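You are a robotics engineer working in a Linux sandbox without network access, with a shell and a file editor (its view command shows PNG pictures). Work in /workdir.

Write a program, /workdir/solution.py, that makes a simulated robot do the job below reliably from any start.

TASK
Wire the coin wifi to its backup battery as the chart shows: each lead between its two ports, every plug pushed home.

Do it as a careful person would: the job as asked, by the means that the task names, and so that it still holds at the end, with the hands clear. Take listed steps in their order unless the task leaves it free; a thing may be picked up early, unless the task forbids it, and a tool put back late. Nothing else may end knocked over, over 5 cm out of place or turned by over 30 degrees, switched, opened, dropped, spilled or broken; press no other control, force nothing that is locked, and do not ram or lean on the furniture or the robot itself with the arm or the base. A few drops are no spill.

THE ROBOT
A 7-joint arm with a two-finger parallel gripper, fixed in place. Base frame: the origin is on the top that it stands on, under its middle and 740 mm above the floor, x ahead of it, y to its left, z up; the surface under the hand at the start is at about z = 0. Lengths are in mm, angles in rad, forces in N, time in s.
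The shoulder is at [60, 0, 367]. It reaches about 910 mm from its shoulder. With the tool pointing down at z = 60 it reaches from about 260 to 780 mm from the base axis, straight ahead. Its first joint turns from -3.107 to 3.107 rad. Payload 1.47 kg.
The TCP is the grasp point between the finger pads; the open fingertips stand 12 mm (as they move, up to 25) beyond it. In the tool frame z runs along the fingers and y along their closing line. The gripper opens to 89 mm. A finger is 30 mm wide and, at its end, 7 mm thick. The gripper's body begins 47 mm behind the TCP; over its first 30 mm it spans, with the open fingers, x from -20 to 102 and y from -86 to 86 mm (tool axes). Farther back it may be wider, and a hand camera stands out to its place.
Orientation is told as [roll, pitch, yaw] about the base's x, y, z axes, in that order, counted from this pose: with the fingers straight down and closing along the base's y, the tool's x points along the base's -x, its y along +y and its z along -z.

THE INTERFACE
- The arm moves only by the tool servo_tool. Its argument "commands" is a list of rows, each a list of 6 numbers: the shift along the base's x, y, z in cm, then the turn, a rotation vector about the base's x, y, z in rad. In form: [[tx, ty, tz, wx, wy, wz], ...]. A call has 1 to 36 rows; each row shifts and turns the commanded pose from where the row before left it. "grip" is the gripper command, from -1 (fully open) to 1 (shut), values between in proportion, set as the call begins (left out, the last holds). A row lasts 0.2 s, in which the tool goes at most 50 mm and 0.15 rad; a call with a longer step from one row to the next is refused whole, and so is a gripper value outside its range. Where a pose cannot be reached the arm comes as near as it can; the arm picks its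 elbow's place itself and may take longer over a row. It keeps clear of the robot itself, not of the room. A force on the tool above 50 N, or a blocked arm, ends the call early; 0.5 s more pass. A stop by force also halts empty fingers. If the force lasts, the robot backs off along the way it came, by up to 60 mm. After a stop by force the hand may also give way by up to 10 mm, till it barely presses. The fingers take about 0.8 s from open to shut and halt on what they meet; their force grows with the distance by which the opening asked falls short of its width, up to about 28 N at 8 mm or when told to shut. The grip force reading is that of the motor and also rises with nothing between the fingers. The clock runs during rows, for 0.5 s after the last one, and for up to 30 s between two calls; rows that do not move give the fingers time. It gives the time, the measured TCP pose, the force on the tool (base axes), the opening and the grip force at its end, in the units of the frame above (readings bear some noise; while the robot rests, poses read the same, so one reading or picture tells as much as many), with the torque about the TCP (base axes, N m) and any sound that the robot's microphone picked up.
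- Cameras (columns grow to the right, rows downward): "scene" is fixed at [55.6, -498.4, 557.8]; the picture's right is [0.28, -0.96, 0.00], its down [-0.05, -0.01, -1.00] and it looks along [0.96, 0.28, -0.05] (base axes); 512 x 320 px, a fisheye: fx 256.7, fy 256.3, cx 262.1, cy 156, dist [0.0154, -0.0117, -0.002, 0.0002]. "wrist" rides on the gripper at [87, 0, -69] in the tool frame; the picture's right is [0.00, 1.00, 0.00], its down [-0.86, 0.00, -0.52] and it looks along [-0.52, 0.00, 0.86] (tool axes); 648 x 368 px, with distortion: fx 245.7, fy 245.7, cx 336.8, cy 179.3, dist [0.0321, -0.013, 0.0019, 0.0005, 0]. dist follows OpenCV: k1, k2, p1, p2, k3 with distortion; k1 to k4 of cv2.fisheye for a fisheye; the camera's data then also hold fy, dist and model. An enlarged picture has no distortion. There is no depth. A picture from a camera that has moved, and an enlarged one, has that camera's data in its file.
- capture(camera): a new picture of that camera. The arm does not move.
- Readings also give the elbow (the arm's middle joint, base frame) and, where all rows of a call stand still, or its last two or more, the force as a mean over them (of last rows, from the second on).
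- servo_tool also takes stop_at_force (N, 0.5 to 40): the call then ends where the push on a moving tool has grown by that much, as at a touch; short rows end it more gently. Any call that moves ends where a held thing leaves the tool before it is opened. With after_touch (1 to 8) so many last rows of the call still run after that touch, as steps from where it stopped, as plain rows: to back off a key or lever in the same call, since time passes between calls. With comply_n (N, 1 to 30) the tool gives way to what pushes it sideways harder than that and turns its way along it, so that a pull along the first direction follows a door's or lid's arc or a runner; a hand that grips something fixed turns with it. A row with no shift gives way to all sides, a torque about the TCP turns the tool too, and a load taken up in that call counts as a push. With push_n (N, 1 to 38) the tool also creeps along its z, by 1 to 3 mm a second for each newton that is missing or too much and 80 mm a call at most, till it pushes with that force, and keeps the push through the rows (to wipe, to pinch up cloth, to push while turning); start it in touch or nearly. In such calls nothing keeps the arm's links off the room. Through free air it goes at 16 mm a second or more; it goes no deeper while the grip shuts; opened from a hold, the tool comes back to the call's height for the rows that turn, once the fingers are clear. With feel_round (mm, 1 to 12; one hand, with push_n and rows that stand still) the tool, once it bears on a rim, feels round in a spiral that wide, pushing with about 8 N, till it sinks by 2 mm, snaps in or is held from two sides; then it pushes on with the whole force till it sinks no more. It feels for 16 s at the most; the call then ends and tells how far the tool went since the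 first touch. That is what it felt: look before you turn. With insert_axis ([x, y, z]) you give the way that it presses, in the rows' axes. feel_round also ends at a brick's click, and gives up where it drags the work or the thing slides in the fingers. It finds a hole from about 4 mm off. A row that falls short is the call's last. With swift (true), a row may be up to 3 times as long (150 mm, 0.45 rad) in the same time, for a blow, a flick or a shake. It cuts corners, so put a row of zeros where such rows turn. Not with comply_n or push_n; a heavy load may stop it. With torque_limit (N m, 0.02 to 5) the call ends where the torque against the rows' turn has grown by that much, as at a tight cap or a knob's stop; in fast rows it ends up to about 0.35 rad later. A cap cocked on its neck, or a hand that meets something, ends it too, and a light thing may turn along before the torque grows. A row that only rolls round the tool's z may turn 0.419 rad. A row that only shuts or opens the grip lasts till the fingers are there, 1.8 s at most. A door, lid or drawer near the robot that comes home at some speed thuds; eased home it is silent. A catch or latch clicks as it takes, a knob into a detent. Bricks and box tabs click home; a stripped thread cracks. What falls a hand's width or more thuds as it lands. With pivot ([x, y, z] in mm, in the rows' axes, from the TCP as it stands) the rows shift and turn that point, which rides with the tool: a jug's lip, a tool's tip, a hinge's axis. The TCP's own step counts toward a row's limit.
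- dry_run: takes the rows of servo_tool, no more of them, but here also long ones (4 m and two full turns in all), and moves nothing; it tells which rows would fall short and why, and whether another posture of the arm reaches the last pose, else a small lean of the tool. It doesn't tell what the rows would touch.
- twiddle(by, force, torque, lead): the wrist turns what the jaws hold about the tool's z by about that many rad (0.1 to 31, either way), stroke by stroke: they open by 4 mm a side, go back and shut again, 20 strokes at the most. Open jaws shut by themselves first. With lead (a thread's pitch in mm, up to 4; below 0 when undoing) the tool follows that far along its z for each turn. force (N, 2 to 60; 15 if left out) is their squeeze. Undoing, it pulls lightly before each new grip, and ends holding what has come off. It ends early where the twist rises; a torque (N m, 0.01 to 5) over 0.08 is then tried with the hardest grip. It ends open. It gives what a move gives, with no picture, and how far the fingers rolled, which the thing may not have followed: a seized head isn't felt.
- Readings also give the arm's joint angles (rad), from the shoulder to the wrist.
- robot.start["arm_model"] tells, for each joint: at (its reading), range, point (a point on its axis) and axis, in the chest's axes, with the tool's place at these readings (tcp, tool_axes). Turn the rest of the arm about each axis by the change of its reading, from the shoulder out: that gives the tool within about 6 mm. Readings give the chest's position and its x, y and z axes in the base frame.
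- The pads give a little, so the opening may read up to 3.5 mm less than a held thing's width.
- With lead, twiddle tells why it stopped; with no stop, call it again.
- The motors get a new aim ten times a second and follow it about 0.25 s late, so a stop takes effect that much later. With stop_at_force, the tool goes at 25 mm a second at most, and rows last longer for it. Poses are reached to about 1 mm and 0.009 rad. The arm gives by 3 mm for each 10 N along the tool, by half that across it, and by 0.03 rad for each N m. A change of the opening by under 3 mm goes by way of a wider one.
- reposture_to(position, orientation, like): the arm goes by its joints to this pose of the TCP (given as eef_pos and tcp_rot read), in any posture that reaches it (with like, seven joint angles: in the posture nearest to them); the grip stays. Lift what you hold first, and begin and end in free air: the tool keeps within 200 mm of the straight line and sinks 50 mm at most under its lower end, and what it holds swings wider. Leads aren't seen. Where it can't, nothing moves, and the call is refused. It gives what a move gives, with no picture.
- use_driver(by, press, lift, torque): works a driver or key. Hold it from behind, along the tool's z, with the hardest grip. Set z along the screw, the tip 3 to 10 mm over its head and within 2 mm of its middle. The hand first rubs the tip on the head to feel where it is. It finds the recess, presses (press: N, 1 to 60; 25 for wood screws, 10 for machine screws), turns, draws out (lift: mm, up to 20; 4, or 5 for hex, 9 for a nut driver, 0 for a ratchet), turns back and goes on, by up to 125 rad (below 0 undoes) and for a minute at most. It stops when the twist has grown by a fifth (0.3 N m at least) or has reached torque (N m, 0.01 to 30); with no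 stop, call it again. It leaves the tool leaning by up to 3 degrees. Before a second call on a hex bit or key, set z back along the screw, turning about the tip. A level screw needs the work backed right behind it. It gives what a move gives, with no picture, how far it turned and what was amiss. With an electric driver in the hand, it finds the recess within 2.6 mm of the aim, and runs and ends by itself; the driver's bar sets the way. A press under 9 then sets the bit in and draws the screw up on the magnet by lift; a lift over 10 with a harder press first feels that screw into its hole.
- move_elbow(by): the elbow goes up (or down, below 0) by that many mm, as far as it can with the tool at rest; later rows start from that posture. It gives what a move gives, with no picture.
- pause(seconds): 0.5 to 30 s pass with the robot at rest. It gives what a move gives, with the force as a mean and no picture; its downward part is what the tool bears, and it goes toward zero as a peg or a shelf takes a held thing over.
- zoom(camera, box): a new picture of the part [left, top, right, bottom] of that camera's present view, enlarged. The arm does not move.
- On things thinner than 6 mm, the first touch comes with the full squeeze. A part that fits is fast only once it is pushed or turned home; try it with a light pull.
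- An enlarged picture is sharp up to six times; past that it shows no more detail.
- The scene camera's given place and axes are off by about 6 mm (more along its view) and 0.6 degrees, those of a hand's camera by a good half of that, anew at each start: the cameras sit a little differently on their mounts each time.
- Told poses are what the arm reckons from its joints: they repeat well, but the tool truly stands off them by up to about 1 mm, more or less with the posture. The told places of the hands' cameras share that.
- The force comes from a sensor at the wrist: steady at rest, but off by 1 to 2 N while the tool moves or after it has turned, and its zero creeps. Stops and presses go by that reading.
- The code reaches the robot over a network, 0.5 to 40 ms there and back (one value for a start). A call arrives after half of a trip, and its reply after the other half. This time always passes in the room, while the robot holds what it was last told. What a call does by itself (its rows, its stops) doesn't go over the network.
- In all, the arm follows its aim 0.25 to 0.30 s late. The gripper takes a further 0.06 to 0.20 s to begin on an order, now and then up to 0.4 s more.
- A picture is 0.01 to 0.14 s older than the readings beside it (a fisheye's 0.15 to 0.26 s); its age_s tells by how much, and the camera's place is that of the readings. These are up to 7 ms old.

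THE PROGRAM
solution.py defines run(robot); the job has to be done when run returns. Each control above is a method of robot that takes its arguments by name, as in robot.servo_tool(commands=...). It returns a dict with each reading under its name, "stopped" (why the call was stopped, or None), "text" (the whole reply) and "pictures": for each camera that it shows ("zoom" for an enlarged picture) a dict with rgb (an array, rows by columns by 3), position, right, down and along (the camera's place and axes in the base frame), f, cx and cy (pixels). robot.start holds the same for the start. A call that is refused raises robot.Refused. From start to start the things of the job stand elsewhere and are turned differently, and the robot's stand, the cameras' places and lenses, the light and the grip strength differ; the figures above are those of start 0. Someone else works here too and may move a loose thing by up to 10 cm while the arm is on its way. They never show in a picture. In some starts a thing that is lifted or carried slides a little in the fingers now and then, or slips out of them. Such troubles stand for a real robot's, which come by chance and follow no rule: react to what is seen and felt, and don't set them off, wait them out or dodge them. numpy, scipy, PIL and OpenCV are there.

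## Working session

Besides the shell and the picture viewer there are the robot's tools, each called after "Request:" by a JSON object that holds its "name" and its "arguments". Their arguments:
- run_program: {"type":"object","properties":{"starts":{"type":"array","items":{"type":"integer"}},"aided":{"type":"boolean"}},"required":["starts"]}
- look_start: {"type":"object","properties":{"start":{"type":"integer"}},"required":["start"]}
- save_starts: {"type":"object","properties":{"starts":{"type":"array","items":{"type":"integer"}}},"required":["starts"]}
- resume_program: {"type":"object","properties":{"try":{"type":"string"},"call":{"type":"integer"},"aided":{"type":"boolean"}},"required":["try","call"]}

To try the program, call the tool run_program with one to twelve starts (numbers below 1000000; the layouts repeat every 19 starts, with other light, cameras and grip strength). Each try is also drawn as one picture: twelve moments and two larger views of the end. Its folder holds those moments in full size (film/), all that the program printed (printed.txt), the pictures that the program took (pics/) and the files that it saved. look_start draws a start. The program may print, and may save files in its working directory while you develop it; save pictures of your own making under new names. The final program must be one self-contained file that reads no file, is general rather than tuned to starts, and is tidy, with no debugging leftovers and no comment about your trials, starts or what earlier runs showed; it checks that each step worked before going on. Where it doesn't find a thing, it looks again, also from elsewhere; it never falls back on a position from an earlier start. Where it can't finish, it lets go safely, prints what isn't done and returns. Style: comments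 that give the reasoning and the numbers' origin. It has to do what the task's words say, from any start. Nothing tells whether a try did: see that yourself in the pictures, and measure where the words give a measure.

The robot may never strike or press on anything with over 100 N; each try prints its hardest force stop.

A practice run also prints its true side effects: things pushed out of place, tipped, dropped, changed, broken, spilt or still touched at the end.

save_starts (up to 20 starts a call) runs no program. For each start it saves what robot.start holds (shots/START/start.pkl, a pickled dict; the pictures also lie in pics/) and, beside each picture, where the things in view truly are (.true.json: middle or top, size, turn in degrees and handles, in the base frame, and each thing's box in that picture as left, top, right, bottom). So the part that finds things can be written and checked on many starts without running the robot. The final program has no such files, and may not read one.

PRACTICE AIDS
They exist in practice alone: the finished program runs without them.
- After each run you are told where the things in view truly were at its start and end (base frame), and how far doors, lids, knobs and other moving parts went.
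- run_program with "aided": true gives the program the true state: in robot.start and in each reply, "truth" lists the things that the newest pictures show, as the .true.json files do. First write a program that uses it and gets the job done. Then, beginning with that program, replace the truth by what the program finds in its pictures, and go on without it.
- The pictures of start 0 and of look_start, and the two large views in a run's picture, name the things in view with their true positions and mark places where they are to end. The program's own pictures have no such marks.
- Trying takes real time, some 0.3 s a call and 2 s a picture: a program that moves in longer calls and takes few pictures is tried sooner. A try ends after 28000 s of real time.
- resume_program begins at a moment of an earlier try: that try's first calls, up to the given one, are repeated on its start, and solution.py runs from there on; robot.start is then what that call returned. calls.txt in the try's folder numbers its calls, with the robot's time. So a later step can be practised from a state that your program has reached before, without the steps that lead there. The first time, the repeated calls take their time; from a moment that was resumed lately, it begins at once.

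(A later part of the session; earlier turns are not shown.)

```bash
cd /workdir/w; sed -n 1,420p src/i_job.py
```

```text
# ------------------------------------------------------------------ gripping

OPEN_GAP = 26.0       # 5 mm or more on each side of a plug, yet narrow among the wires
CARRY_HEIGHT = 80.0   # of a carried plug; seated plugs and their wires reach up to 58
LIFT = 20.0           # before any move by the joints, which may sag by 8 mm
SNAG_FORCE = 5.0      # dragging a lead takes under 1 N, and a latched plug stands 12 N
CRAMPED = 70.0        # nearer to a casing than this, the hand's knuckles do not fit beside it
FINGER_ROOM = 28.0    # between two plugs' middles, for an open finger to go between them
FRONT_FREE = 3.5      # the fingers end this far short of the plug's front and let it go home


def tip_corners(gap):
    outer = gap / 2 + FINGER_THICKNESS
    return TIP + grid([-FINGER_WIDTH / 2, FINGER_WIDTH / 2], [-outer, outer], [0])


@dataclass(frozen=True)
class Grip:
    """A way to set the fingers astride a lead."""
    lean: float          # of the fingers toward the pin
    roll: float = 0.0    # about the lead; it tilts the hand away from a device beside it
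    flip: bool = False   # the camera on the pin's side

    def at(self, spot, depth, floor=1.0):
        """The tool pose at a spot (x along the lead). The fingertips go at most depth
        below the spot and stay floor above the table."""
        rolled = spot.R @ turn("x", self.roll)
        axes = rolled @ hand_axes(np.pi * self.flip, self.lean)
        pose = Pose(spot.p - axes @ TIP, axes)
        to_depth = depth - FINGER_WIDTH / 2 * abs(np.sin(self.lean))
        to_floor = (pose.out(tip_corners(OPEN_GAP))[:, 2].min() - floor) / rolled[2, 2]
        return pose.shifted(-rolled[:, 2] * min(to_depth, to_floor))


def other_grips(rolls):
    """Grips that do for moving a lead over the table, the firmest first (rolls in degrees)."""
    return [Grip(np.radians(lean), np.radians(roll), flip)
            for roll in rolls for lean in (0, 20, -20, 40) for flip in (False, True)]


def above(grip, height):
    """The pose from which the fingers come down on a grip without moving across the lead."""
    closing = grip.R[:, 1]
    return grip.shifted(height * unit(UP - closing * closing[2]))


def way_down(grip):
    near = above(grip, 28)
    return [near.shifted(UP * max(TRAVEL_HEIGHT - near.p[2], 20)), near, grip]


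def lying_flat(pose, height):
    return Pose(pose.p * [1, 1, 0] + height * UP, turn("z", pose.heading))


def steps_between(start, end):
    """Poses after start up to end, near enough to each other for Arm.plan."""
    shift, spin = start.step_to(end)
    count = int(np.ceil(max(np.linalg.norm(shift) / 80, np.linalg.norm(spin) / 0.42, 2)))
    return [start.toward(end, k / count) for k in range(1, count + 1)]


# ---------------------------------------------------------- one end of a lead

class Connection:
    """Brings one plug of a lead into one port."""

    def __init__(self, job, colour, device, label):
        self.job, self.arm, self.eye = job, job.arm, job.eye
        self.colour, self.kind = colour, PLUGS[colour]
        self.device, self.label = device, label
        self.home = False
        self.snapped = False   # whether it was heard to go home
        self.turns = 0         # how often its loose plug has been tackled
        self.early_pulls = 0   # how often its plug was moved before its turn
        self.setbacks = 0      # failures since its wire was last pulled to a new lie
        self.missed = []       # places where the fingers failed to catch its wire
        self.held = None       # the held plug's pose in the tool frame
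        self.grip, self.roll = Grip(LEAN), 0.0   # for plugging in; see choose_approach

    def __str__(self):
        return f"{self.colour} lead to {self.device} {self.label}"

    @property
    def port(self):
        return port_pose(self.job.fronts, self.device, self.label)

    @property
    def partner(self):
        return next(c for c in self.job.connections if c.colour == self.colour and c is not self)

    def rolled(self, place):
        return place @ Pose(R=turn("x", self.roll))

    def stand_off(self, height):
        """A place before the port, just so far off that the camera sees the hole over the plug."""
        distance = np.interp(np.degrees(self.grip.lean), [14, 25], [30, 50])
        return self.port @ Pose((-distance, 0, height - PORT_HEIGHT))

    def holding_at(self, place):
        """The tool pose that has the held plug at this place, rolled as it is to go in."""
        return self.rolled(place) @ self.held.inverse()

    # -- looking

    def zoom_on(self, plug, margin):
        return self.eye.zoom(plug.out(grid([-40 - margin, 13 + margin], [-8 - margin, 8 + margin], [-8, 8])))

    def go_over_plug(self, rough):
        """Bring the camera over a plug, with nothing in between if possible. A lamp's glare
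        can bleach its top, so after a setback it is seen from another side."""
        heading = rough.heading + np.radians((0, 70, -70)[self.setbacks % 3])
        poses = [self.eye.pose_to_see(rough.p, heading + np.radians(angle), np.radians(dip), distance)
                 for dip, distance in ((68, 215), (55, 300)) for angle in (0, 40, -40, 90, -90, 180)]
        sights = [np.linspace(rough.out(MIDDLE), pose.out(self.eye.mount.p), 30)[2:] for pose in poses]
        unblocked = [pose for pose, sight in zip(poses, sights) if self.arm.room.clearance(sight, 10) > 0]
        return self.arm.go(unblocked) or self.arm.go(poses)

    def look_at_plug(self, rough):
        """Measure the loose plug below the camera; returns its pose and the view."""
        view = self.zoom_on(rough, 24)
        end_for_end = rough @ Pose(2 * MIDDLE, turn("z", np.pi))
        plug, agreement = max((fit_plug([view], self.colour, guess, (10, 10, 1, 0.05, 0.05, 0.3), (4, 1.5, 0.5))
                               for guess in (rough, end_for_end)), key=lambda fit: fit[1])
        print("top", agreement, rough.into(plug.p)) #dbg
        if agreement < 0.6:
            self.job.disproved.append(rough)
            raise Trouble("the plug is not where it was seen")
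        return plug, view

    def look_at_port(self):
        """The pose of the plug that sticks in the port, or None if the port is seen to be empty."""
        port = self.port
        for aside in (0, 30, -30):
            # The fingers hide what lies beyond the point looked at, so that point is behind the port.
            headings = port.heading + np.radians(sorted(range(-60, 61, 15), key=lambda angle: abs(angle - aside)))
            if not self.arm.go([self.eye.pose_to_see(port.p + 20 * level(heading), heading, np.radians(dip), 290)
                                for dip in (60, 45) for heading in headings]):
                continue
            view = self.zoom_on(port, 16)
            view.hide(port.out(grid([0, 40], [-9, 9], [-8, 8])))   # its mirror image in the glossy casing
            plug, agreement = fit_plug([view], self.colour, self.rolled(port),
                                       (8, 0.5, 0.2, 0.1, 0.05, 0.05), (4, 1.5, 0.4))
            print("in port", self, agreement, port.into(plug.p), port_likeness(view, port, self.device, self.label, 3).max()) #dbg
            if agreement > 0.6:
                return plug
            if port_likeness(view, port, self.device, self.label, 3).max() > 0.8:   # 0.7 with a plug in it
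                return None
        raise Trouble("neither a plug nor the empty port shows")

    def other_wire_within(self, view, points):
        return np.count_nonzero(view.sample(view.other_leads(self.colour), points) > 0.7) > 5

    def other_wires(self, leads):
        return np.vstack([lead.wire for colour, lead in leads.items() if colour != self.colour])

    def wire_course(self, plug, leads):
        return trace_wire(leads[self.colour].wire, plug.out((-self.kind.length - BOOT_LENGTH, 0, 0)))

    # -- planning

    def grip_pose(self, plug, grip, floor=1.0):
        spot = plug @ Pose((-FRONT_FREE - FINGER_WIDTH / 2 * np.cos(grip.lean), 0, 0))
        return grip.at(spot, self.kind.half - 1, floor)

    def choose_approach(self):
        """Settle how the hand stands at the port. Less lean lifts the camera over what is
        behind it, and a round pin lets the hand tilt toward the robot at a far port."""
        rated = []
        for more_lean, roll in np.radians(grid([0, -6, -11], [0] if self.label in FLAT_PORTS else range(-45, 46, 15))):
            self.grip, self.roll = Grip(LEAN + more_lean), roll
            way_in = (self.stand_off(CARRY_HEIGHT), self.stand_off(PORT_HEIGHT), self.port)
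            _, cost = self.arm.plan([self.grip_pose(self.rolled(place), self.grip) for place in way_in])
            rated.append((cost + 30 * (abs(more_lean) + abs(roll)), self.grip, self.roll))
        _, self.grip, self.roll = min(rated, key=lambda entry: entry[0])
        print("approach", self, np.degrees([self.grip.lean, self.roll]), _) #dbg

    def ways_to_port(self, start):
        """Ways for a lifted plug to before the port, each a list of its poses. They run
        straight, or bow out from the row or in toward the robot."""
        end = self.stand_off(CARRY_HEIGHT)
        inward = level(azimuth(self.arm.kin.shoulder - start.p))
        # Turned through the heading toward its other end, the lead would get a curl. That
        # does no harm to the contact, but it is kept as a last resort.
        outward = azimuth(self.port.p - self.partner.port.p)
        spins = [wrap(end.heading - outward) - wrap(start.heading - outward)]
        if self.turns > 3 and abs(spins[0]) > 2.6:
            spins.append(spins[0] - np.sign(spins[0]) * 2 * np.pi)
        for spin in spins:
            count = int(np.ceil(max(np.linalg.norm(end.p - start.p) / 80, abs(spin) / 0.42, 2)))
            for bow in (0, -50 * end.ahead, -100 * end.ahead, 100 * inward):
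                yield [Pose(start.p + part * (end.p - start.p) + bow * np.sin(np.pi * part),
                            turn("z", start.heading + part * spin) @ turn("x", part ** 2 * self.roll))
                       for part in np.linspace(0, 1, count + 1)]

    def plan_to_port(self, plug):
        """Postures that lead down to a loose plug (three of them) and carry it to before
        the port; None if there are none."""
        pose = self.grip_pose(plug, self.grip)
        hand = plug.inverse() @ pose
        if self.arm.plan(way_down(pose))[0]:
            for way in self.ways_to_port(lying_flat(plug, CARRY_HEIGHT)):
                chain, _ = self.arm.plan(way_down(pose) + [place @ hand for place in way + [self.rolled(self.port)]])
                if chain:
                    return chain[:-1]
        return None

    def fenced_off(self, start, end, leads):
        """Does the loop of a finished lead lie across the straight way between two points?"""
        return self.job.loop_distance(np.linspace(start, end, 60), leads).min() < 6

    def beyond_port(self, points):
        return (points - self.port.p) @ (self.port.p - self.partner.port.p) > 0

    def behind_loop(self, plug, leads):
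        return self.beyond_port(plug.p) and self.fenced_off(plug.p, self.port.p, leads)

    def would_hook(self, plug, leads):
        """A plug that lies beyond its port is carried back over its own wire, and so would hook
        its lead round a loop that lies on it. A wire on top of the loop shows in one piece."""
        if not self.behind_loop(plug, leads):
            return False
        course = self.wire_course(plug, leads)
        crossings = np.flatnonzero(self.beyond_port(course) & (self.job.loop_distance(course, leads) < 13))
        course = course[:max(crossings, default=0) + 5]
        patch = grid(np.arange(-10, 11), np.arange(-10, 11), [0])
        ends = [plug.out(MIDDLE) + patch, course[-1] + patch]
        view = self.eye.zoom(np.vstack([course, *ends]))
        elsewhere = np.all([view.mask(colour) < 0.5 for colour in PLUGS if colour not in self.job.finished], axis=0)
        # Growing the leads by 0.6 mm closes the seam where two colours meet, but not the gap under a loop.
        pieces, _ = ndimage.label(ndimage.distance_transform_edt(elsewhere) * view.pixel_size(plug.p) < 0.6)
        print("hook", len(crossings), len(course), not np.intersect1d(*view.sample(pieces, ends)).any()) #dbg
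        return not np.intersect1d(*view.sample(pieces, ends)).any()

    def place_cost(self, plug, place, leads):
        """How bad it is to lay the plug down at this place."""
        ahead, aside, _ = self.job.row.into(place.out(MIDDLE))
        crowd = cdist(place.out(grid([-40, -20, 0], [0], [0])), self.other_wires(leads)).min(initial=np.inf)
        reach = np.linalg.norm((place.p - self.arm.kin.shoulder)[:2])
        cost = (np.linalg.norm(place.p - plug.p) / 100 + 3 * ramp(crowd, 35, 10) + 4 * ramp(-ahead, 130, 50)
                + abs(wrap(place.heading - plug.heading)) + abs(wrap(place.heading - self.port.heading))
                + 9 * ramp(-ahead, 280, 380) + 9 * ramp(abs(aside), 380, 520)   # the table's edges
                + 4 * ramp(reach, 300, 150) + 4 * ramp(reach, 650, 800)
                + 4 * self.behind_loop(place, leads))
        if self.partner.home:   # the lead must not be pulled taut
            now, then = np.linalg.norm([plug.p, place.p] - self.partner.port.out((-60, 0, 0)), axis=1)
            cost += 0.2 * max(then - max(now, 220), 0)
        else:   # the wire is stiff enough to shove the next 400 mm of the lead off the table
            wire = np.vstack([plug.p, leads[self.colour].wire])
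            ahead, aside, _ = self.job.row.into(wire[cdist([plug.p], wire)[0] < 400] + place.p - plug.p).T
            cost += 12 * (ramp(-ahead, 320, 420) + ramp(abs(aside), 460, 580)).max()
        return cost

    def better_places(self, plug, leads, spin=0.0, lever=0.0):
        """Poses near the plug's and turned by spin, best first, from which it can be taken
        to its port even if it ends up turned a little. lever is the distance from the plug
        at which its wire is gripped, or 0 for a grip on the plug itself."""
        plug = lying_flat(plug, self.kind.half)

        def cost(place):
            along, across, _ = plug.into(place.p)
            pushed = max(along if lever else -along, 0)   # a pushed wire buckles
            return self.place_cost(plug, place, leads) + pushed / (20 if lever else 80) + abs(across) * lever / 8000

        places = [plug.shifted(distance * level(heading)) @ Pose(R=turn("z", spin))
                  for distance, heading in grid([50, 85, 120, 170], np.radians(np.arange(0, 360, 30)))]
        places.sort(key=cost)
        for place in places[:24]:
            if all(self.plan_to_port(place @ Pose(R=turn("z", off))) for off in (0.15, -0.15)):
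                yield place
        if lever:   # any better lie will do, as the plug can then be taken and turned
            yield from places[:2]

    # -- handling

    def take(self, plug, top_view, chain, grip):
        """Close the fingers on a loose plug. The chain begins with the way down to it."""
        arm, half = self.arm, self.kind.half
        arm.travel(chain[0])
        arm.glide(chain[1])
        # The second view gives the height, and shows if the plug has been moved meanwhile.
        plug, agreement = fit_plug([top_view, self.zoom_on(plug, 14)], self.colour, plug,
                                   (4, 4, 3, 0.12, 0.12, 0.15), (1.5, 0.4))
        print("both", agreement, plug.p, np.degrees(Rotation.from_matrix(plug.R).as_euler("xyz"))) #dbg
        if agreement < 0.7:
            raise Trouble("two looks at the plug disagree")
        breadth = 2 * half + 2 * (half - EDGE_RADIUS) * abs(plug.R[2, 1])   # from above, with its roll
        if plug.out(MIDDLE)[2] < half + 1.5 and plug.R[2, 2] > np.cos(0.1):
            plug = lying_flat(plug, half)
        else:   # it rests on a wire; the pads will take out its roll
            plug = Pose(plug.p, turn("z", plug.heading) @ turn("y", -np.arcsin(plug.ahead[2])))
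        # Fingers that stay above a wire beside the plug do not pinch it. In case it is raised, they
        # pass close to the plug and so push it down. After a setback the other opening is tried.
        swept = self.grip_pose(plug, grip).out(TIP + grid(np.arange(-16, 17), np.arange(-21, 22), [0]))
        crowded, retry = self.other_wire_within(top_view, swept[swept[:, 2] < 7]), self.setbacks % 2 == 1
        floor = 2 * WIRE_RADIUS + 0.7 if (crowded or retry) and not grip.roll else 1.0
        if crowded != retry and not grip.roll:
            arm.set_gap(breadth + 3)
        print("closing", crowded, retry, breadth, arm.gap) #dbg
        self.close_on(plug @ Pose(R=turn("x", grip.roll)), self.grip_pose(plug, grip, floor), askew=grip.roll != 0)

    def close_on(self, plug, pose, askew):
        """Come down to the pose and shut the fingers; if askew, they may hold the plug by its edges."""
        arm, width = self.arm, 2 * self.kind.half
        arm.slide(above(pose, 18))
        arm.slide(pose, speed=25, stop_at_force=6)
        if np.linalg.norm(arm.pose.p - pose.p) > 4.5:
            raise Trouble("the fingers met something on their way down")
        # A plug that is squeezed hard together with a wire shoots out. So a light touch comes
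        # first, in which a wire adds 2 mm to the width.
        for gap in (width - 1, 0):
            arm.set_gap(gap)
            print("closed", gap, arm.gap - width) #dbg
            if not -1.0 < arm.gap - width < (width / 2 if askew else 1.3):
                raise Trouble(f"the fingers closed to {arm.gap} mm, which is not the plug's width")
        self.held = arm.pose.inverse() @ plug
        self.held.p[1] = 0   # the pads centre it

    def check_held(self):
        if self.arm.gap < 2 * self.kind.half - 3:
            self.held = None
            raise Trouble("the plug slipped out of the fingers")

    def measure_held(self):
        """See how the plug sits in the fingers now; it may have slid on the way."""
        # If its mirror image in the casing blurs its outline, another height parts the two.
        for height in (CARRY_HEIGHT, CARRY_HEIGHT - 15, CARRY_HEIGHT + 25):
            self.arm.slide(self.holding_at(self.stand_off(height)))
            self.check_held()
            guess = self.arm.pose @ self.held
            view = self.eye.zoom(guess.out(grid([-40, 0], [-14, 14], [-18, 20])))
            plug = fit_held_plug(view, self.colour, guess, (2.0, 2.0, 0.1))
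            if plug:
                break
        else:
            raise Trouble("the plug does not show between the fingers")
        print("held", guess.into(plug.p), np.degrees(Pose().step_to(guess.inverse() @ plug)[1][1])) #dbg
        self.held = view.tool.inverse() @ plug
        reach = self.held.into(tip_corners(0))[:, 0].max()
        if not -12 < reach < 0 or self.arm.room.hand_clearance(self.holding_at(self.port)) < -3:
            raise Trouble("the plug sits badly in the fingers")

    def follow(self, chain):
        """Lift the plug and carry it through these postures, feeling for a snagged lead."""
        arm = self.arm
        arm.slide(above(arm.aim, LIFT), speed=60)
        for posture in chain:
            before = arm.joints
            arm.slide(arm.kin.pose(posture), stop_at_force=SNAG_FORCE)
            self.check_held()
            if arm.reading["stopped"]:
                arm.slide(arm.kin.pose(before))
                raise Trouble("the lead is snagged")
            # In a straight move the arm picks its own elbow. If that is far from the planned
            # one, the step, now known to be free, is made again by the joints.
            astray = np.abs(posture - arm.joints).max()
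            if astray > 0.6:
                arm.glide(before)
            if astray > 0.12:
                arm.glide(posture)

    def release(self):
        arm, self.held = self.arm, None
        arm.set_gap(OPEN_GAP)
        back = arm.aim @ Pose((0, 0, -35))
        arm.slide(back if arm.room.hand_clearance(back) > 4 else above(arm.aim, 30))

    def put_down(self):
        """Lay the held plug on the table, clear of the fronts, and let go."""
        arm, row = self.arm, self.job.row
        plug = arm.aim @ self.held
        if plug.p[2] > 25:
            arm.slide(arm.aim.shifted(-row.ahead * max(row.into(plug.p)[0] + CRAMPED, 0)), stop_at_force=8)
            plug = arm.aim @ self.held
            arm.slide(arm.aim.shifted(UP * (self.kind.half - plug.p[2])), stop_at_force=4)
        self.release()

    # -- plugging in

    def draw_out(self, distance):
        """Draw the held plug along its length, out from under a wire."""
        arm = self.arm
        goal = arm.aim.shifted(4 * UP + distance * level((arm.aim @ self.held).heading))
        if arm.room.hand_clearance(goal) > 8:
            arm.slide(goal, stop_at_force=SNAG_FORCE)

    def standing_out(self):
        return -self.port.into(self.arm.pose.out(self.held.p))[0]

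    def press(self, force):
        """Push along the port's axis with this force, then ease off (a stop by force does that itself)."""
        arm, ahead = self.arm, self.port.ahead
        # The arm gives by up to a millimetre for each newton, so the aim lies well beyond.
        if arm.slide(arm.aim.shifted(ahead * (self.standing_out() + force)), speed=6, stop_at_force=force):
            arm.slide(arm.aim.shifted(ahead * ((arm.pose.p - arm.aim.p) @ ahead)))
        print("push", self.port.into(arm.pose.out(self.held.p)), arm.snap_heard*"snap", arm.force @ self.port.R) #dbg

    def push(self):
        """Push the plug home; True if it is latched afterwards."""
        arm = self.arm
        self.press(13)
        if self.standing_out() > self.kind.pin - 2.5:
            return False   # the pin bears on the casing
        # The detent takes 7 N, and the friction of a pin that leans on the hole's side comes on top.
        for force in (18, 25):
            self.press(force)
            if arm.snap_heard:
                return True
        # No snap, so it may have been latched already: then it withstands a pull.
        return self.standing_out() < 3 and not arm.slide(arm.aim.shifted(-9 * self.port.ahead), speed=5,
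                                                         stop_at_force=SNAG_FORCE)

    def line_up(self):
        """Bring the pin's tip to just before the hole."""
        arm, port = self.arm, self.port
        self.measure_held()
        arm.slide(self.holding_at(self.stand_off(PORT_HEIGHT)))
        # Seen from this posture, the hole shares the errors of the arm and the camera with the plug.
        view = self.eye.zoom(port.out(grid([0], [0], [-22, 22])))
        score, shift = peak(port_likeness(view, port, self.device, self.label, 4, 8 if self.label in FLAT_PORTS else 6))
```

```bash
cd /workdir/w; sed -n 420,830p src/i_job.py
```

```text
        score, shift = peak(port_likeness(view, port, self.device, self.label, 4, 8 if self.label in FLAT_PORTS else 6))
        print("port", score, shift) #dbg
        goal = self.holding_at(port @ Pose(shift * (score > 0.7) - (self.kind.pin + 4, 0, 0)))
        arm.slide(goal, speed=60)
        for _ in range(2):   # the arm stops up to a millimetre off its aim
            miss = goal.out(self.held.p) - arm.pose.out(self.held.p)
            print("miss", miss @ port.R) #dbg
            if np.linalg.norm(np.cross(miss, port.ahead)) > 0.25:
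                arm.slide(arm.aim.shifted(miss))

    def insert(self):
        arm, port = self.arm, self.port
        for _ in range(3):
            self.line_up()
            arm.snap_heard = False
            if self.push():
                return self.finish()
            arm.servo([STILL] * 3, push_n=8, feel_round=4, insert_axis=port.ahead.tolist())
            print("felt", port.into(arm.pose.out(self.held.p)), arm.snap_heard*"snap") #dbg
            arm.aim = arm.pose   # feeling round leaves the hand askew
            arm.slide(self.holding_at(Pose(arm.pose.out(self.held.p), port.R)))
            if self.push():
                return self.finish()
            arm.slide(arm.aim.shifted(-20 * port.ahead), speed=20, stop_at_force=8)
        raise Trouble("the plug does not go in")

    def finish(self):
        self.home, self.snapped = True, self.arm.snap_heard
        self.release()

    def push_again(self, plug):
        """Take hold of a plug that sticks in the port, and push it home. One that is less
        than half in droops, so it is gripped lower and laid down for a fresh start."""
        droops = self.port.into(plug.p)[0] < -self.kind.pin / 2
        pose = self.grip_pose(plug.shifted(-13 * droops * UP), self.grip)
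        chain, _ = self.arm.plan(way_down(pose))
        if not chain:
            raise Trouble("the hand cannot get at the plug in the port")
        self.arm.travel(chain[0])
        self.close_on(plug, pose, askew=True)
        self.arm.snap_heard = False
        if droops:
            self.put_down()
        elif self.push():
            self.finish()
        else:
            raise Trouble("the plug does not latch")

    # -- freeing a plug

    def move_by_plug(self, plug, top_view, leads):
        """Lay the plug down at a better place, with whatever grip gets at it."""
        arm = self.arm
        places = [place for spin in np.radians([0, 35, -35, 70, -70])
                  for place in islice(self.better_places(plug, leads, spin), 1)]
        places.sort(key=lambda place: self.place_cost(plug, place, leads))
        for grip in other_grips((0, 10, -10, 17, -17)):
            pose = self.grip_pose(plug, grip)
            held = pose.inverse() @ plug @ Pose(R=turn("x", grip.roll))
            for place in places if arm.reaches(pose) else ():
                way = steps_between(above(pose, LIFT), place.shifted(LIFT * UP) @ held.inverse())
                chain, _ = arm.plan(way_down(pose) + way)
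                if chain:
                    print("move by plug", grip, self.job.row.into(plug.p), self.job.row.into(place.p)) #dbg
                    self.take(plug, top_view, chain, grip)
                    self.follow(chain[3:])
                    arm.slide(place @ self.held.inverse(), stop_at_force=4)
                    self.release()
                    return True
        return False

    def wire_holds(self, course, leads):
        """The spots on the wire's course, each with a grip, where the open fingers fit in."""
        spots = [Pose(course[k] * [1, 1, 0] + WIRE_RADIUS * UP, turn("z", azimuth(course[k - 2] - course[k + 2])))
                 for k in range(4, min(len(course) - 20, 70), 3)]
        shunned = np.vstack([self.other_wires(leads), *self.missed])
        room_needed = np.linalg.norm(tip_corners(OPEN_GAP)[0] - TIP) + 1
        return [(spot, grip) for spot in spots if cdist([spot.p], shunned).min(initial=np.inf) > room_needed
                for grip in other_grips((0,)) if self.arm.reaches(grip.at(spot, WIRE_RADIUS, 0))]

    def held_back(self, course, point, shift):
        """Would the lead's seated end stop this point of the wire before half of the shift?"""
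        port = self.partner.port.p
        tether = np.vstack([course[cdist([point], course).argmin():], port])
        length = np.linalg.norm(np.diff(tether, axis=0), axis=1).sum()
        return self.partner.home and np.linalg.norm(point + shift / 2 - port) > length

    def move_by_wire(self, plug, leads, over_loops=False):
        """Pull the plug to a better place by its wire; over_loops lets the fingers cross finished leads."""
        course = self.wire_course(plug, leads)
        holds = self.wire_holds(course, leads)
        if not holds:
            return False
        for place in islice(self.better_places(plug, leads, lever=np.linalg.norm(holds[0][0].p - plug.p)),
                            8 if over_loops else 3):
            shift = (place.p - plug.p) * [1, 1, 0]
            # Sideways, the plug follows only a grip close to it. Backward, a grip farther
            # off keeps the slack from buckling next to the plug and turning it.
            best = max(-shift @ plug.ahead, 0) ** 2 / np.linalg.norm(shift)
            for spot, grip in sorted(holds, key=lambda hold: abs(np.linalg.norm(hold[0].p - plug.p) - best)):
                lever, stretched = np.linalg.norm([spot.p - plug.p, spot.p + shift - plug.p], axis=1)
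                stays_slack = lever > 130 and stretched < lever + 25
                if (stays_slack or self.held_back(course, spot.p, shift)
                        or (not over_loops and self.fenced_off(spot.p, spot.p + shift, leads))):
                    continue
                pose = grip.at(spot, WIRE_RADIUS, 0)
                chain, _ = self.arm.plan(way_down(pose) + steps_between(pose, pose.shifted(shift)))
                if chain:
                    print("move by wire", round(np.linalg.norm(spot.p - plug.p)), grip, self.job.row.into(plug.p), self.job.row.into(place.p), "OVER" * over_loops) #dbg
                    self.pull_wire(spot, grip, chain, shift)
                    return True
        return False

    def pull_wire(self, spot, grip, chain, shift):
        arm, self.setbacks = self.arm, 0
        arm.travel(chain[0])
        # Seen along its length, the wire's place across does not depend on its height.
        around = grid(np.arange(-14, 15), np.arange(-18, 19), [0])
        view = self.eye.zoom(spot.out(1.5 * around))
        on_wire = around[view.sample(view.mask(self.colour), spot.out(around)) > 0.5]
        if len(on_wire) < 40:
            raise Trouble("the wire is not where it was seen")
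        slope, aside = np.polyfit(on_wire[:, 0], on_wire[:, 1], 1)
        self.touch_down(grip.at(spot @ Pose((0, aside, 0), turn("z", np.clip(slope, -0.2, 0.2))), WIRE_RADIUS, 0))
        arm.set_gap(0)
        print("wire", aside, slope, arm.gap) #dbg
        if arm.gap < 1:   # on a wire it reads 2 to 3.7 mm
            self.missed.append(spot.p)
            raise Trouble("the fingers missed the wire")
        arm.slide(above(arm.aim, 8), speed=60)   # over the other wires
        self.tow(shift)

    def tow(self, shift):
        """Draw the fingers over the table, let go and rise. A raised wire that they have run into
        hangs on a knuckle; it is felt on the way up, and drops off if the hand goes back."""
        arm = self.arm
        start = arm.aim.p
        arm.slide(arm.aim.shifted(shift), stop_at_force=SNAG_FORCE)
        back = start - arm.aim.p
        print("towed", arm.gap) #dbg
        self.release()
        low = arm.aim
        if not arm.slide(low.shifted(70 * UP), stop_at_force=3):
            print("move by backing out") #dbg
            arm.slide(low.shifted(back), stop_at_force=SNAG_FORCE)

    def touch_down(self, pose):
        """Lower the fingertips till they feel the table, and lift them just off it."""
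        self.arm.slide(above(pose, 14))
        self.arm.slide(above(pose, -2), speed=12, stop_at_force=3)
        self.arm.slide(above(self.arm.aim, 0.5))

    def rake(self, plug, leads):
        """With shut fingers, draw a lead away from the fronts where no grip fits beside them."""
        arm, row = self.arm, self.job.row
        shift = -CRAMPED * row.ahead
        points = row.into([plug.out(MIDDLE), *self.wire_course(plug, leads)[:60:2]])
        for ahead, aside, _ in points[points[:, 0] > -CRAMPED]:
            for lean in np.radians([25, 35, 14]):
                half_tip = FINGER_WIDTH / 2 * np.cos(lean)
                behind = ahead + self.kind.half + 2.5 + half_tip
                spot = row @ Pose((behind, aside, 0))
                if behind + half_tip > -3 or self.fenced_off(spot.p, spot.p + shift, leads):
                    continue
                pose = Grip(lean).at(spot, 0, 0)
                chain, _ = arm.plan(way_down(pose) + steps_between(pose, pose.shifted(shift)))
                if chain:
                    print("move by rake", ahead, aside, lean) #dbg
                    self.setbacks = 0
                    arm.travel(chain[0])
                    arm.set_gap(0)
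                    self.touch_down(pose)
                    self.tow(shift)
                    return True
        return False

    def drag(self, plug, leads):
        """Move the plug without taking hold of it, by the tidiest means that is possible."""
        return (self.move_by_wire(plug, leads) or self.rake(plug, leads)
                or self.move_by_wire(plug, leads, over_loops=True))

    # -- the whole step

    def crossed(self, plug, view, rear, front):
        """Does another wire lie across the plug between these places on its axis?"""
        return self.other_wire_within(view, plug.out(grid(np.arange(rear, front, 0.5), [-0.5, 0.5], [3])))

    def advance(self, rough, leads):
        """Plug in the loose plug seen at this pose, or else make that possible; False if
        nothing can be done for it. The means take turns, so that none which does not help
        is tried over and over, and as a last resort the plug is taken as it lies."""
        self.turns += 1
        rough = lying_flat(rough, self.kind.half)
        if not self.go_over_plug(rough):
            return self.drag(rough, leads)
        plug, view = self.look_at_plug(rough)
        chain = self.plan_to_port(plug)
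        shoulder = -self.kind.length
        on_boot, on_body, on_pin = (self.crossed(plug, view, *stretch) for stretch in (
            (shoulder - BOOT_LENGTH - 4, shoulder), (shoulder + 4, 0), (0, self.kind.pin)))
        print("hemmed", self.behind_loop(plug, leads), "covered", on_boot or on_body, "chain", bool(chain), self.job.row.into(plug.p), np.degrees(wrap(plug.heading - self.job.row.heading))) #dbg
        print("cover", on_boot, on_body, on_pin) #dbg
        blocked = on_body
        for end, other in self.job.other_plugs(self.colour, leads):
            distance = np.linalg.norm(other.out(MIDDLE) - plug.out(MIDDLE))
            blocked = blocked or distance < FINGER_ROOM
            in_the_way = distance < (70 if on_boot or on_body else FINGER_ROOM)
            if in_the_way and self.turns % 2 == 0 and end.drag(other, leads):
                return True
        if blocked and self.turns % 11:
            return self.drag(plug, leads)
        by_wire = self.turns % 4 if self.would_hook(plug, leads) else (on_boot or not chain) and self.turns % 2
        if (by_wire or self.setbacks >= 2) and self.move_by_wire(plug, leads):
            return True
        if not chain:
            return self.move_by_plug(plug, view, leads) or self.drag(plug, leads)
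        self.take(plug, view, chain, self.grip)
        if on_boot or on_pin:
            self.draw_out(-15 if on_pin else 40)
        if on_boot and self.turns % 6:   # the other wire may have come along, so look again first
            self.release()
        else:
            self.follow(chain[3:])
            self.insert()
        return True


# ------------------------------------------------------------- the whole job

class Job:
    def __init__(self, robot):
        self.arm = Arm(robot)
        self.eye = Eye(self.arm)
        self.fronts = {}
        self.disproved = []   # poses of supposed plugs that a close look did not bear out
        self.connections = [Connection(self, colour, *end) for colour, ends in CHART.items() for end in ends]

    @property
    def row(self):
        return self.fronts["router"]

    @property
    def finished(self):
        """The colours of the leads that have both plugs home."""
        return {c.colour for c in self.connections if c.home and c.partner.home}

    def loop_distance(self, points, leads):
        """For each point, how far it is from the nearest loop of a finished lead. The map misses the
        arch of some 140 mm from a seated plug down to the table, so that is added."""
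        arches = [c.port.out(grid(np.arange(-140, 0, 4), [0], [0])) for c in self.connections if c.home]
        loops = np.vstack([np.empty((0, 3)), *arches] + [leads[colour].wire for colour in self.finished])
        return cdist(points[:, :2], loops[:, :2]).min(axis=1, initial=np.inf)

    def survey(self):
        self.fronts = find_row(self.arm, self.eye)
        self.arm.set_gap(OPEN_GAP)
        find_ports(self.arm, self.eye, self.fronts)
        for connection in self.connections:
            self.arm.room.set_devices(self.fronts, [c.port for c in self.connections if c is not connection])
            connection.choose_approach()

    def look_over_table(self, colour):
        """Map the leads, from more places while a loose plug of this colour is missing or
        its wire runs out of sight."""
        loose = sum(c.colour == colour and not c.home for c in self.connections)
        views, leads = [], None
        # The fingers hide what is beyond the point looked at: ahead, aside, degrees turned.
        for stations in (((20, 170, 0), (20, -220, 0)), ((-60, 330, 55), (-60, -380, -55)), ((-170, 0, 0),)):
            for ahead, aside, turned in stations:
                headings = self.row.heading + np.radians(turned + np.array([0, 25, -25, 50, -50]))
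                if self.arm.go([self.eye.pose_to_see(self.row.out((ahead, aside, 0)), heading, np.radians(dip), 430)
                                for heading in headings for dip in (64, 54)]):
                    views.append(self.eye.look())
                    self.hide_fixtures(views[-1])
            if views:
                leads = map_leads(views, self.row, self.disproved)
                in_sight = sum(view.sample(view.unhidden, leads[colour].wire - 15 * self.row.ahead) for view in views)
                if len(leads[colour].plugs) >= loose and in_sight.all():
                    break
        if leads is None:
            raise Trouble("there is no place to see the table from")
        return leads

    def hide_fixtures(self, view):
        """Keep the navy mast, the print on the casings and the seated plugs out of the map."""
        xs, ys, _ = np.transpose(MAST)
        for height in range(100, 450, 50):   # piece by piece, as it may pass behind the camera
            piece = grid(xs, ys, [height, height + 50])
            if view.camera.into(piece)[:, 2].min() > 0:
                view.hide(piece)
        for name, kind in DEVICES.items():
            casing = grid([0, kind.depth], [-kind.width / 2, kind.width / 2], [15, kind.height])
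            view.hide(self.fronts[name].out(casing))
        for connection in self.connections:
            if connection.home:
                view.hide(connection.port.out(grid([-32, 0], [-10, 10], [-10, 10])))

    def other_plugs(self, colour, leads):
        """The loose plugs of the other leads, each with the connection that it presumably belongs to."""
        for other, kind in PLUGS.items():
            ends = [c for c in self.connections if c.colour == other != colour and not c.home]
            for plug in leads[other].plugs[:len(ends)]:
                yield min(ends, key=lambda c: np.linalg.norm(c.port.p - plug.p)), lying_flat(plug, kind.half)

    def clear_fronts(self, colour, leads):
        """A finished lead can keep the hand from a plug that lies close to the fronts, and from its
        wire too. So before the lead of this colour goes in, such a plug is pulled into the open;
        True if one was."""
        for end, plug in self.other_plugs(colour, leads):
            ahead, aside, _ = self.row.into(plug.out(MIDDLE))
            if end.early_pulls < 2 and ahead > -CRAMPED and abs(aside) < 320:
                end.early_pulls += 1
                print("move by clearing", end, self.row.into(plug.p)) #dbg
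                if end.drag(plug, leads):
                    return True
        return False

    def work_on(self, connection):
        leads = self.look_over_table(connection.colour)
        if self.clear_fronts(connection.colour, leads):
            return
        lead, partner = leads[connection.colour], connection.partner
        side = unit(connection.port.p - partner.port.p)
        plugs = lead.plugs[:1 if partner.home else 2]
        print("==", connection, len(lead.plugs)) #dbg
        known_end = partner.port.p
        if len(plugs) == 1 and not partner.home and (plugs[0].p - lead.wire.mean(0)) @ side < 0:
            known_end = plugs.pop().p   # the only plug in sight is the other end's
        if plugs:
            if not connection.advance(max(plugs, key=lambda plug: plug.p @ side), leads):
                raise Trouble("the hand can get neither at the plug nor at its wire")
            return
        plug = connection.look_at_port()
        if plug and connection.setbacks < 2:
            connection.push_again(plug)
            return
        # The plug hangs too loosely in the port to be gripped, or it is hidden, presumably
        # just beyond the end of what shows of its wire. Either way, a pull brings it out.
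        course = trace_wire(lead.wire, known_end) if len(lead.wire) else []
        if len(course) < 20:
            raise Trouble("the lead is not in sight")
        if plug is None:
            onward = unit(course[-1] - course[-6])
            plug = Pose(course[-1] + 40 * onward, turn("z", azimuth(onward)))
        if not connection.drag(plug, leads):
            raise Trouble("the plug is not on the table, and its wire is out of reach")

    def inspect(self, connection):
        """Look if the plug is seated, and push it again if it stands out or was never heard to snap."""
        for doubtful in (not connection.snapped, False, False):
            plug = connection.look_at_port()
            if plug is None:
                connection.home = False
            # The look is good to about a millimetre; an unlatched plug stands out by 2 mm or more.
            if plug is None or (connection.port.into(plug.p)[0] > -1.4 and not doubtful):
                return
            connection.home = False
            self.update_room()
            connection.push_again(plug)
            self.update_room()

    def update_room(self):
        self.arm.room.set_devices(self.fronts, [c.port for c in self.connections if c.home])

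    def attempt(self, step, connection):
        """Run a step; if it goes wrong, leave the hand empty and free."""
        self.update_room()
        try:
            step(connection)
        except (Trouble, self.arm.robot.Refused) as trouble:
            print(f"{connection}: {trouble}")
            if connection.held:
                connection.put_down()
            elif abs(self.arm.gap - OPEN_GAP) > 3:
                connection.release()
            connection.setbacks += 1

    def wire_up(self):
        """Work through the connections and inspect them all, in rounds till nothing is left to do.
        The pop of a plug that is pulled out brings the inspection forward."""
        for _ in range(6):
            for connection in self.connections:
                for _ in range(8):   # one that is stuck may come free while the others are done
                    if not connection.home and not self.arm.pop_heard:
                        self.attempt(self.work_on, connection)
            self.arm.pop_heard = False
            for connection in sorted(self.connections, key=lambda c: self.row.into(c.port.p)[1]):
                if connection.home:
                    self.attempt(self.inspect, connection)
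            if all(c.home for c in self.connections) and not self.arm.pop_heard:
                return


def run(robot):
    job = Job(robot)
    try:
        job.survey()
        job.wire_up()
    except (Trouble, robot.Refused) as trouble:
        print(f"Stopped: {trouble}")
    job.arm.rise(200)
    left = [str(c) for c in job.connections if not c.home]
    print("Not done: " + "; ".join(left) if left else "All six plugs are home.")
```

```bash
cd /workdir; d=$(ls -d */049_start9558* 2>/dev/null || ls -d 049_start9558*); echo $d; ls $d; grep -n "" $d/printed.txt | sed -n 1,400p | grep -v "^.*VIEW" | awk 'NR>40' | cut -c1-160 | head -130
```

```text
runs/049_start9558
calls.txt
film
film.png
fits.pkl
moves.txt
pics
printed.txt
say.txt
solution.py
views.pkl
```

```bash
cd /workdir/w; cat src/c_arm.py
```

```text
# ------------------------------------------------------------------- motion

STILL = [0.0] * 6
# Fingertips at this TCP height pass 25 mm over seated plugs and their arching wires.
TRAVEL_HEIGHT = 112.0
FOREARM_RADIUS = 65.0


class Arm:
    """Long moves go by planned postures, since the last joint cannot turn through the
    heading that faces away from the robot; short ones go in straight lines."""

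    def __init__(self, robot):
        self.robot = robot
        self.kin = Kinematics(robot.start)
        self.room = Room()
        self.reading = robot.start
        self.bad_postures = []   # goals of moves that failed; later plans shun them
        self.at_rest = True
        self.snap_heard = False  # a plug snaps as it goes home
        self.pop_heard = False   # and pops as it is pulled out
        self.aim = self.pose     # the commanded pose, from which the rows of a call count

    @property
    def pose(self):
        spin = Rotation.from_euler("xyz", self.reading["tcp_rot"]).as_matrix()
        return Pose(self.reading["eef_pos"], spin @ TOOL_DOWN)

    @property
    def joints(self):
        return np.array(self.reading["joint angles"])

    @property
    def gap(self):
        return self.reading["finger_gap"]

    @property
    def force(self):
        return np.array(self.reading.get("mean force", self.reading["force"]))

    def note(self, reading):
        self.reading = reading
        self.snap_heard |= "snap" in str(reading.get("heard"))
        self.pop_heard |= "pop" in str(reading.get("heard"))

    def servo(self, rows, **options):
        self.note(self.robot.servo_tool(commands=[[float(v) for v in row] for row in rows], **options))
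        self.at_rest = True
        if self.reading["stopped"] or "out of reach" in self.reading:
            self.aim = self.pose
            return False
        return True

    def set_gap(self, gap):
        self.servo([STILL], grip=float(1 - 2 * gap / FULL_GAP))

    def slide(self, goal, speed=150.0, **options):
        """Go in a straight line (speed in mm/s); True if nothing ended the move early."""
        shift, spin = self.aim.step_to(goal)
        count = np.ceil(max(np.linalg.norm(shift) / (0.2 * speed), np.linalg.norm(spin) / 0.12))
        count = int(np.clip(count, 1, 34))
        if min(self.room.hand_clearance(self.aim.toward(goal, part)) for part in np.linspace(0, 1, 6)) < 4:
            options.setdefault("stop_at_force", 8)   # within the model's error, the hand feels its way
        self.aim = goal
        return self.servo([np.r_[shift / 10, spin] / count] * count + [STILL], **options)

    def rise(self, height=TRAVEL_HEIGHT):
        if self.aim.p[2] < height - 3:
            self.slide(self.aim.shifted(UP * (height - self.aim.p[2])))

    def link_clearance(self, q):
        """For a stack of postures, the forearm's gap to the room and to the robot's shoulder."""
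        _, _, elbow, wrist = self.kin.forward(q)
        forearm = elbow[:, None] + np.linspace(0, 1, 5)[:, None] * (wrist - elbow)[:, None]
        housing = self.kin.shoulder + turn("z", q[:, 0]) @ [0, 90, 0]   # it bulges out to the left
        to_shoulder = np.linalg.norm(forearm - housing[:, None], axis=-1).min(1) - 75
        return np.minimum(self.room.clearance(forearm, 0), to_shoulder) - FOREARM_RADIUS

    def options(self, pose, margin=3.0):
        """The collision-free postures for a pose, and a cost for each: low for a high
        elbow, an untwisted arm, joints far from their ends and a forearm far from the room."""
        if self.room.hand_clearance(pose) < margin:
            return np.empty((0, 7)), np.empty(0)
        q = self.kin.postures(pose)
        elbow_height, gap = self.kin.forward(q)[2][:, 2], self.link_clearance(q)
        cost = (((660 - elbow_height) / 200) ** 2 + (q[:, 2] / 1.2) ** 2 + (q[:, 4] / 1.7) ** 4
                + 0.15 / self.kin.slack(q) + 20 / np.maximum(gap, 1))
        for bad in self.bad_postures:
            cost += 20 * ramp(np.linalg.norm(q - bad, axis=1), 1.2, 0)
        keep = (gap > 10) & (elbow_height > 330)
        return q[keep], cost[keep]

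    def reaches(self, pose, margin=3.0):
        return len(self.options(pose, margin)[0]) > 0

    def plan(self, poses, from_here=False):
        """The cheapest unbroken chain of postures through the poses (or None), and its cost."""
        before, total, layers = self.joints[None], np.zeros(1), []
        for pose in poses:
            q, cost = self.options(pose)
            change = np.abs(before[:, None] - q[None])
            if layers or from_here:
                # Up to 0.9 rad a joint, the tool stays near the line between two poses.
                effort = np.where(change.max(-1) < 0.9, 3 * (change ** 2).sum(-1), np.inf)
            else:
                effort = 0.5 * np.linalg.norm(change[..., :6], axis=-1)   # spinning the hand is free
            ways = total[:, None] + effort
            if not np.isfinite(ways).any():
                return None, np.inf
            layers.append((q, ways.argmin(0)))
            before, total = q, ways.min(0) + cost
        chain, index = [], total.argmin()
        for q, came_from in layers[::-1]:
            chain.append(q[index])
            index = came_from[index]
        return chain[::-1], total.min()

    def take_posture(self, q):
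        place, axes, _, _ = self.kin.forward(q)
        try:
            self.note(self.robot.reposture_to(
                position=place.tolist(), like=q.tolist(),
                orientation=Rotation.from_matrix(axes @ TOOL_DOWN).as_euler("xyz").tolist()))
        except self.robot.Refused as refusal:
            self.bad_postures.append(q)
            raise Trouble(f"a move was refused: {refusal}") from None
        self.aim = Pose(place, axes)
        self.at_rest = False   # the call returns with the last few millimetres still to go
        if self.reading["stopped"] or np.linalg.norm(self.pose.p - place) > 10:
            self.aim = self.pose
            self.bad_postures.append(q)
            raise Trouble(f"a move ended early: {self.reading['stopped']}")

    def glide(self, end):
        """Go by the joints to a nearby posture, in steps that keep the tool close to a straight line."""
        start = self.joints
        count = int(np.ceil(np.abs(end - start).max() / 0.35))
        for part in np.arange(1, count) / count:
            even = start + part * (end - start)
            on_line = self.kin.postures(self.kin.pose(start).toward(self.kin.pose(end), part))
            off = np.abs(on_line - even).max(axis=1)
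            self.take_posture(on_line[off.argmin()] if off.min(initial=np.inf) < 0.3 else even)
        self.take_posture(end)

    def settle(self):
        if not self.at_rest:
            self.servo([STILL])

    def sweep(self, start, end):
        """Along the even turn of all joints: the hand's and the forearm's gap to the room,
        the hand's height, and how far the fingers point down."""
        q = np.linspace(start, end, int(np.abs(end - start).max() / 0.06) + 3)
        place, axes, _, _ = self.kin.forward(q)
        balls = place[:, None] + HAND_BALLS[:, :3] @ axes.transpose(0, 2, 1)
        return np.column_stack([self.room.clearance(balls, HAND_BALLS[:, 3]), self.link_clearance(q),
                                (balls[..., 2] - HAND_BALLS[:, 3]).min(1), -axes[:, 2, 2]])

    def route(self, goal):
        """Postures that lead to the goal: direct if that is clear, else by a small detour."""
        start = self.joints
        direct = self.sweep(start, goal)
        # A gap of 35 mm also covers wide open fingers, and a height of 90 mm clears the
        # leads. Where the start or the goal has less, that is the standard.
        needed = np.minimum([35, 35, 90, 0.3], direct[[0, -1]].min(0) - [2, 5, 5, 0.1])
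        if (direct > needed).all():
            return [goal]
        offsets = np.random.default_rng(0).normal(size=(600, 7)) * np.linspace(0.1, 0.8, 600)[:, None]
        for offset in offsets * [1, 1, 1, 1, 1, 1, 0.2]:
            for vias in ([(start + goal) / 2 + offset], [start + offset, goal + offset]):
                way = [start, *vias, goal]
                if (self.kin.slack(np.array(vias)).min() > 0.1
                        and all((self.sweep(a, b) > needed).all() for a, b in zip(way, way[1:]))):
                    return way[1:]
        self.bad_postures.append(goal)
        raise Trouble("there is no clear way for the arm")

    def travel(self, goal):
        """Bring the empty hand to a posture."""
        self.rise()
        for end in self.route(goal):
            self.swing(self.joints, end)

    def swing(self, start, end):
        """Turn the joints evenly, in halves where the tool's arc is more than reposture_to takes."""
        arc = self.kin.forward(np.linspace(start, end, 9))[0]
        bulge = np.linalg.norm(arc - np.linspace(arc[0], arc[-1], 9), axis=1).max()
        if bulge > 150 or arc[:, 2].min() < arc[[0, -1], 2].min() - 35:
            self.swing(start, (start + end) / 2)
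            self.swing((start + end) / 2, end)
            return
        try:
            self.take_posture(end)
        except Trouble:
            self.take_posture(start)   # away from whatever was in the way
            raise

    def go(self, poses):
        """Bring the empty hand to one of these poses, earlier and easier ones preferred."""
        poses = [pose for pose in poses if self.room.hand_clearance(pose) > 20]
        for _ in range(3):
            plans = [self.plan([pose]) for pose in poses]
            ranked = [(cost + 0.5 * k, k) for k, (chain, cost) in enumerate(plans) if chain]
            if not ranked:
                break
            try:
                self.travel(plans[min(ranked)[1]][0][0])
                return True
            except Trouble as trouble:
                print(f"Trying another way: {trouble}")
        return False
```

```bash
cd /workdir; d=runs/049_start9558; grep -n "" $d/say.txt | grep -v "VIEW" | cut -c1-170 | awk '/approach/ || f{print} /== blue battery/{f=1}' | head -120; grep -n "heard\|snap\|pop" $d/calls.txt | cut -c1-200 | head -30
```

```text
2:approach red lead to battery 12 V [25. 15.] 13.93
3:approach red lead to router POWER [25.  0.] 3.28
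4:approach yellow lead to router LAN [25.  0.] 1.86
5:approach yellow lead to coin box DATA [25.  0.] 1.65
6:approach blue lead to battery 5 V [14. 30.] 29.98
7:approach blue lead to coin box POWER [25.  0.] 1.85
```

```bash
cd /workdir; d=runs/049_start9558; grep -n "" $d/say.txt | grep -v "VIEW" | cut -c1-170 | awk '/== blue lead to battery/{f=1} f{print}' | head -120; head -5 $d/calls.txt; cat w/dbg.py
```

```text
68:== blue lead to battery 5 V 2
69:top 1.0 [-0.25  0.02  0.31]
70:hemmed False covered False chain False [-234.14  198.45    6.81] 96.38
71:cover False False False
72:move by wire 167 Grip(lean=np.float64(0.0), roll=np.float64(0.0), flip=False) [-234.14  198.45    6.81] [-233.77   28.45    6.5 ] 
73:wire -0.52 0.0 3.7
74:towed 3.3
75:== blue lead to battery 5 V 2
76:top 1.0 [-1.06  0.34  0.65]
77:hemmed False covered False chain True [-236.44   61.4     7.15] 91.62
78:cover False False False
79:both 1.0 [612.64 394.8    6.42] [-0.19  0.36  1.56]
80:closing False False 13.03 26.3
81:closed 12.0 -0.1
82:closed 0 -0.1
83:held [-1.    0.    2.05] -8.08
84:port 0.95 [0.   0.27 0.98]
85:miss [ 0.1   0.36 -0.51]
86:miss [ 0.21 -0.64 -0.21]
87:push [-8.06 -1.65  2.55]  [ 0.11 -4.4   2.6 ]
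88:felt [-5.12 -3.19  3.4 ] 
89:push [-3.36 -4.5   5.38]  [-1.4  0.7 -0.5]
90:push [-3.11 -4.4   5.57]  [-1.5  0.5  0.2]
91:push [-2.05 -4.92  7.27]  [-3.2  -0.91  0.5 ]
92:== blue lead to coin box POWER 1
93:top 1.0 [-0.24  2.47  0.6 ]
94:hemmed False covered False chain True [-158.1 -323.     7.1] -86.44
95:cover False False False
96:both 1.0 [227.6  317.67   6.64] [  -0.33    0.65 -176.6 ]
97:closing False False 13.05 25.9
98:closed 12.0 0.3
99:closed 0 0.3
100:held [0.56 0.   0.65] 1.5
101:port 0.96 [0.   0.21 0.76]
102:miss [-0.51  0.5   0.09]
103:miss [-0.11 -0.5   0.39]
104:push [-2.34 -0.38  0.77]  [2.2 0.5 0. ]
105:push [ 0.02 -0.31  0.59] snap [-1.   0.3 -1.8]
106:in port blue lead to coin box POWER 1.0 [0.44 0.06 0.01] 0.66
107:in port yellow lead to coin box DATA 1.0 [0.46 0.21 0.02] 0.63
108:in port yellow lead to router LAN 1.0 [0.36 0.23 0.02] 0.68
109:in port red lead to router POWER 1.0 [ 0.43 -0.09  0.01] 0.65
110:in port red lead to battery 12 V 1.0 [0.15 0.11 0.03] 0.55
111:in port blue lead to battery 5 V 1.0 [-5.4  -0.63 -0.37] 0.62
112:blue lead to battery 5 V: the hand cannot get at the plug in the port
113:== blue lead to battery 5 V 0
114:in port blue lead to battery 5 V 1.0 [-5.35 -0.61 -0.35] 0.63
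115:blue lead to battery 5 V: the hand cannot get at the plug in the port
116:== blue lead to battery 5 V 0
117:in port blue lead to battery 5 V 1.0 [-5.14 -0.61 -0.35] 0.63
118:move by wire 264 Grip(lean=np.float64(0.3490658503988659), roll=np.float64(0.0), flip=False) [ -5.32 279.06  49.65] [-125.32  278.79    6.5 ] 
119:wire -0.44 0.05 3.3
120:towed 3.3
121:== blue lead to battery 5 V 1
122:top 1.0 [-0.43  0.13  0.05]
123:hemmed False covered True chain False [-62.91 222.13   6.55] 26.39
124:cover True False False
125:move by wire 156 Grip(lean=np.float64(0.3490658503988659), roll=np.float64(0.0), flip=False) [-62.91 222.13   6.55] [-147.59   74.72    6.5 ] 
126:wire -0.04 0.05 3.0
127:towed 3.0
128:== blue lead to battery 5 V 1
129:top 1.0 [-0.43 -0.04  0.82]
130:hemmed False covered False chain True [-174.12  114.17    7.32] 50.04
131:cover False False False
132:both 1.0 [665.03 332.54   7.08] [ -0.36   1.32 -40.12]
133:closing False False 13.06 25.9
134:closed 12.0 0.3
135:closed 0 0.3
136:held [ 0.57 -0.    0.2 ] 1.58
137:port 0.95 [0.   0.31 0.53]
138:miss [-0.06  0.1  -0.74]
139:miss [0.04 0.1  0.66]
140:push [-0.53 -0.25  0.15] snap [ 2.5 -1.6  0.1]
141:push [-0.62 -0.16  0.14] snap [ 0.51 -2.9  -0.3 ]
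142:in port blue lead to coin box POWER 1.0 [-1.16  0.39  0.01] 0.65
143:in port yellow lead to coin box DATA 1.0 [0.4  0.27 0.02] 0.64
144:in port yellow lead to router LAN 1.0 [0.3  0.14 0.02] 0.68
145:in port red lead to router POWER 1.0 [ 0.18 -0.08  0.01] 0.65
146:in port red lead to battery 12 V 1.0 [0.03 0.35 0.08] 0.55
147:in port blue lead to battery 5 V 1.0 [-0.38 -0.19 -0.11] 0.48
148:All six plugs are home.
1 1.4 s servo_tool
2 7.7 s reposture_to
3 8.4 s servo_tool
4 8.5 s capture
5 14.5 s reposture_to

# ---- development hooks (not part of the final program)
import pickle as _pk, sys as _sys, time as _time
_LOG=[]
_vi=View.__init__
def _init(s,eye,picture,tool,gap):
    _vi(s,eye,picture,tool,gap)
    f=_sys._getframe(2); tag=f.f_code.co_name+'<'+f.f_back.f_code.co_name
    s.index=len(_LOG); _LOG.append(0)
    e=dict(tag=f'{s.index} {tag}',pic=picture,tool=(tool.p,tool.R),gap=gap,truth=eye.arm.reading.get('truth'),t=eye.arm.reading['t'],
        err=(eye.mount_error.p,eye.mount_error.R),gains=eye.gains,boxes=[(b.p,b.R,h) for b,h in eye.arm.room.boxes],q=eye.arm.joints)
    with open('views.pkl','ab') as o: _pk.dump(e,o)
    with open('moves.txt','a') as o: print('VIEW',e['tag'],file=o)
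View.__init__=_init
def _brief(r):
    return ' '.join(f'{k[:6]}={v}'.replace(', ',',')[:90] for k,v in r.items() if v is not None and k not in('pictures','text','truth','chest axes','chest position','arm_model','elbow') and not k.startswith(('joints','stopped i')))
def _wrap(name):
    f=getattr(Arm,name)
    def g(s,*a,**k):
        try: return f(s,*a,**k)
        finally:
            fr=_sys._getframe(1)
            with open('moves.txt','a') as o: print(name,fr.f_code.co_name+'<'+fr.f_back.f_code.co_name,(k if 'insert_axis' not in k else 'feel') if name=='servo' else a[0],_brief(s.reading),file=o)
    setattr(Arm,name,g)
_wrap('servo'); _wrap('take_posture')
np.set_printoptions(suppress=True,precision=2,linewidth=170)
import builtins as _b
def print(*a,file=None):
    if not file and str(a[0]).startswith(("All six","Not done","Stopped")): _b.print(*a)
    a=[round(float(x),2) if isinstance(x,(float,np.floating)) else x for x in a]
    if file: return _b.print(*a,file=file)
    for n in ('moves.txt','say.txt'):
        with open(n,'a') as o: _b.print(*a,file=o)
_fp=fit_plug
def fit_plug(views,colour,guess,*a,**k):
    r=_fp(views,colour,guess,*a,**k)
    with open('fits.pkl','ab') as o: _pk.dump(dict(by=_sys._getframe(1).f_code.co_name,views=[v.index for v in views],colour=colour,guess=(guess.p,guess.R),pose=(r[0].p,r[0].R),agreement=r[1]),o)
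    return r
```

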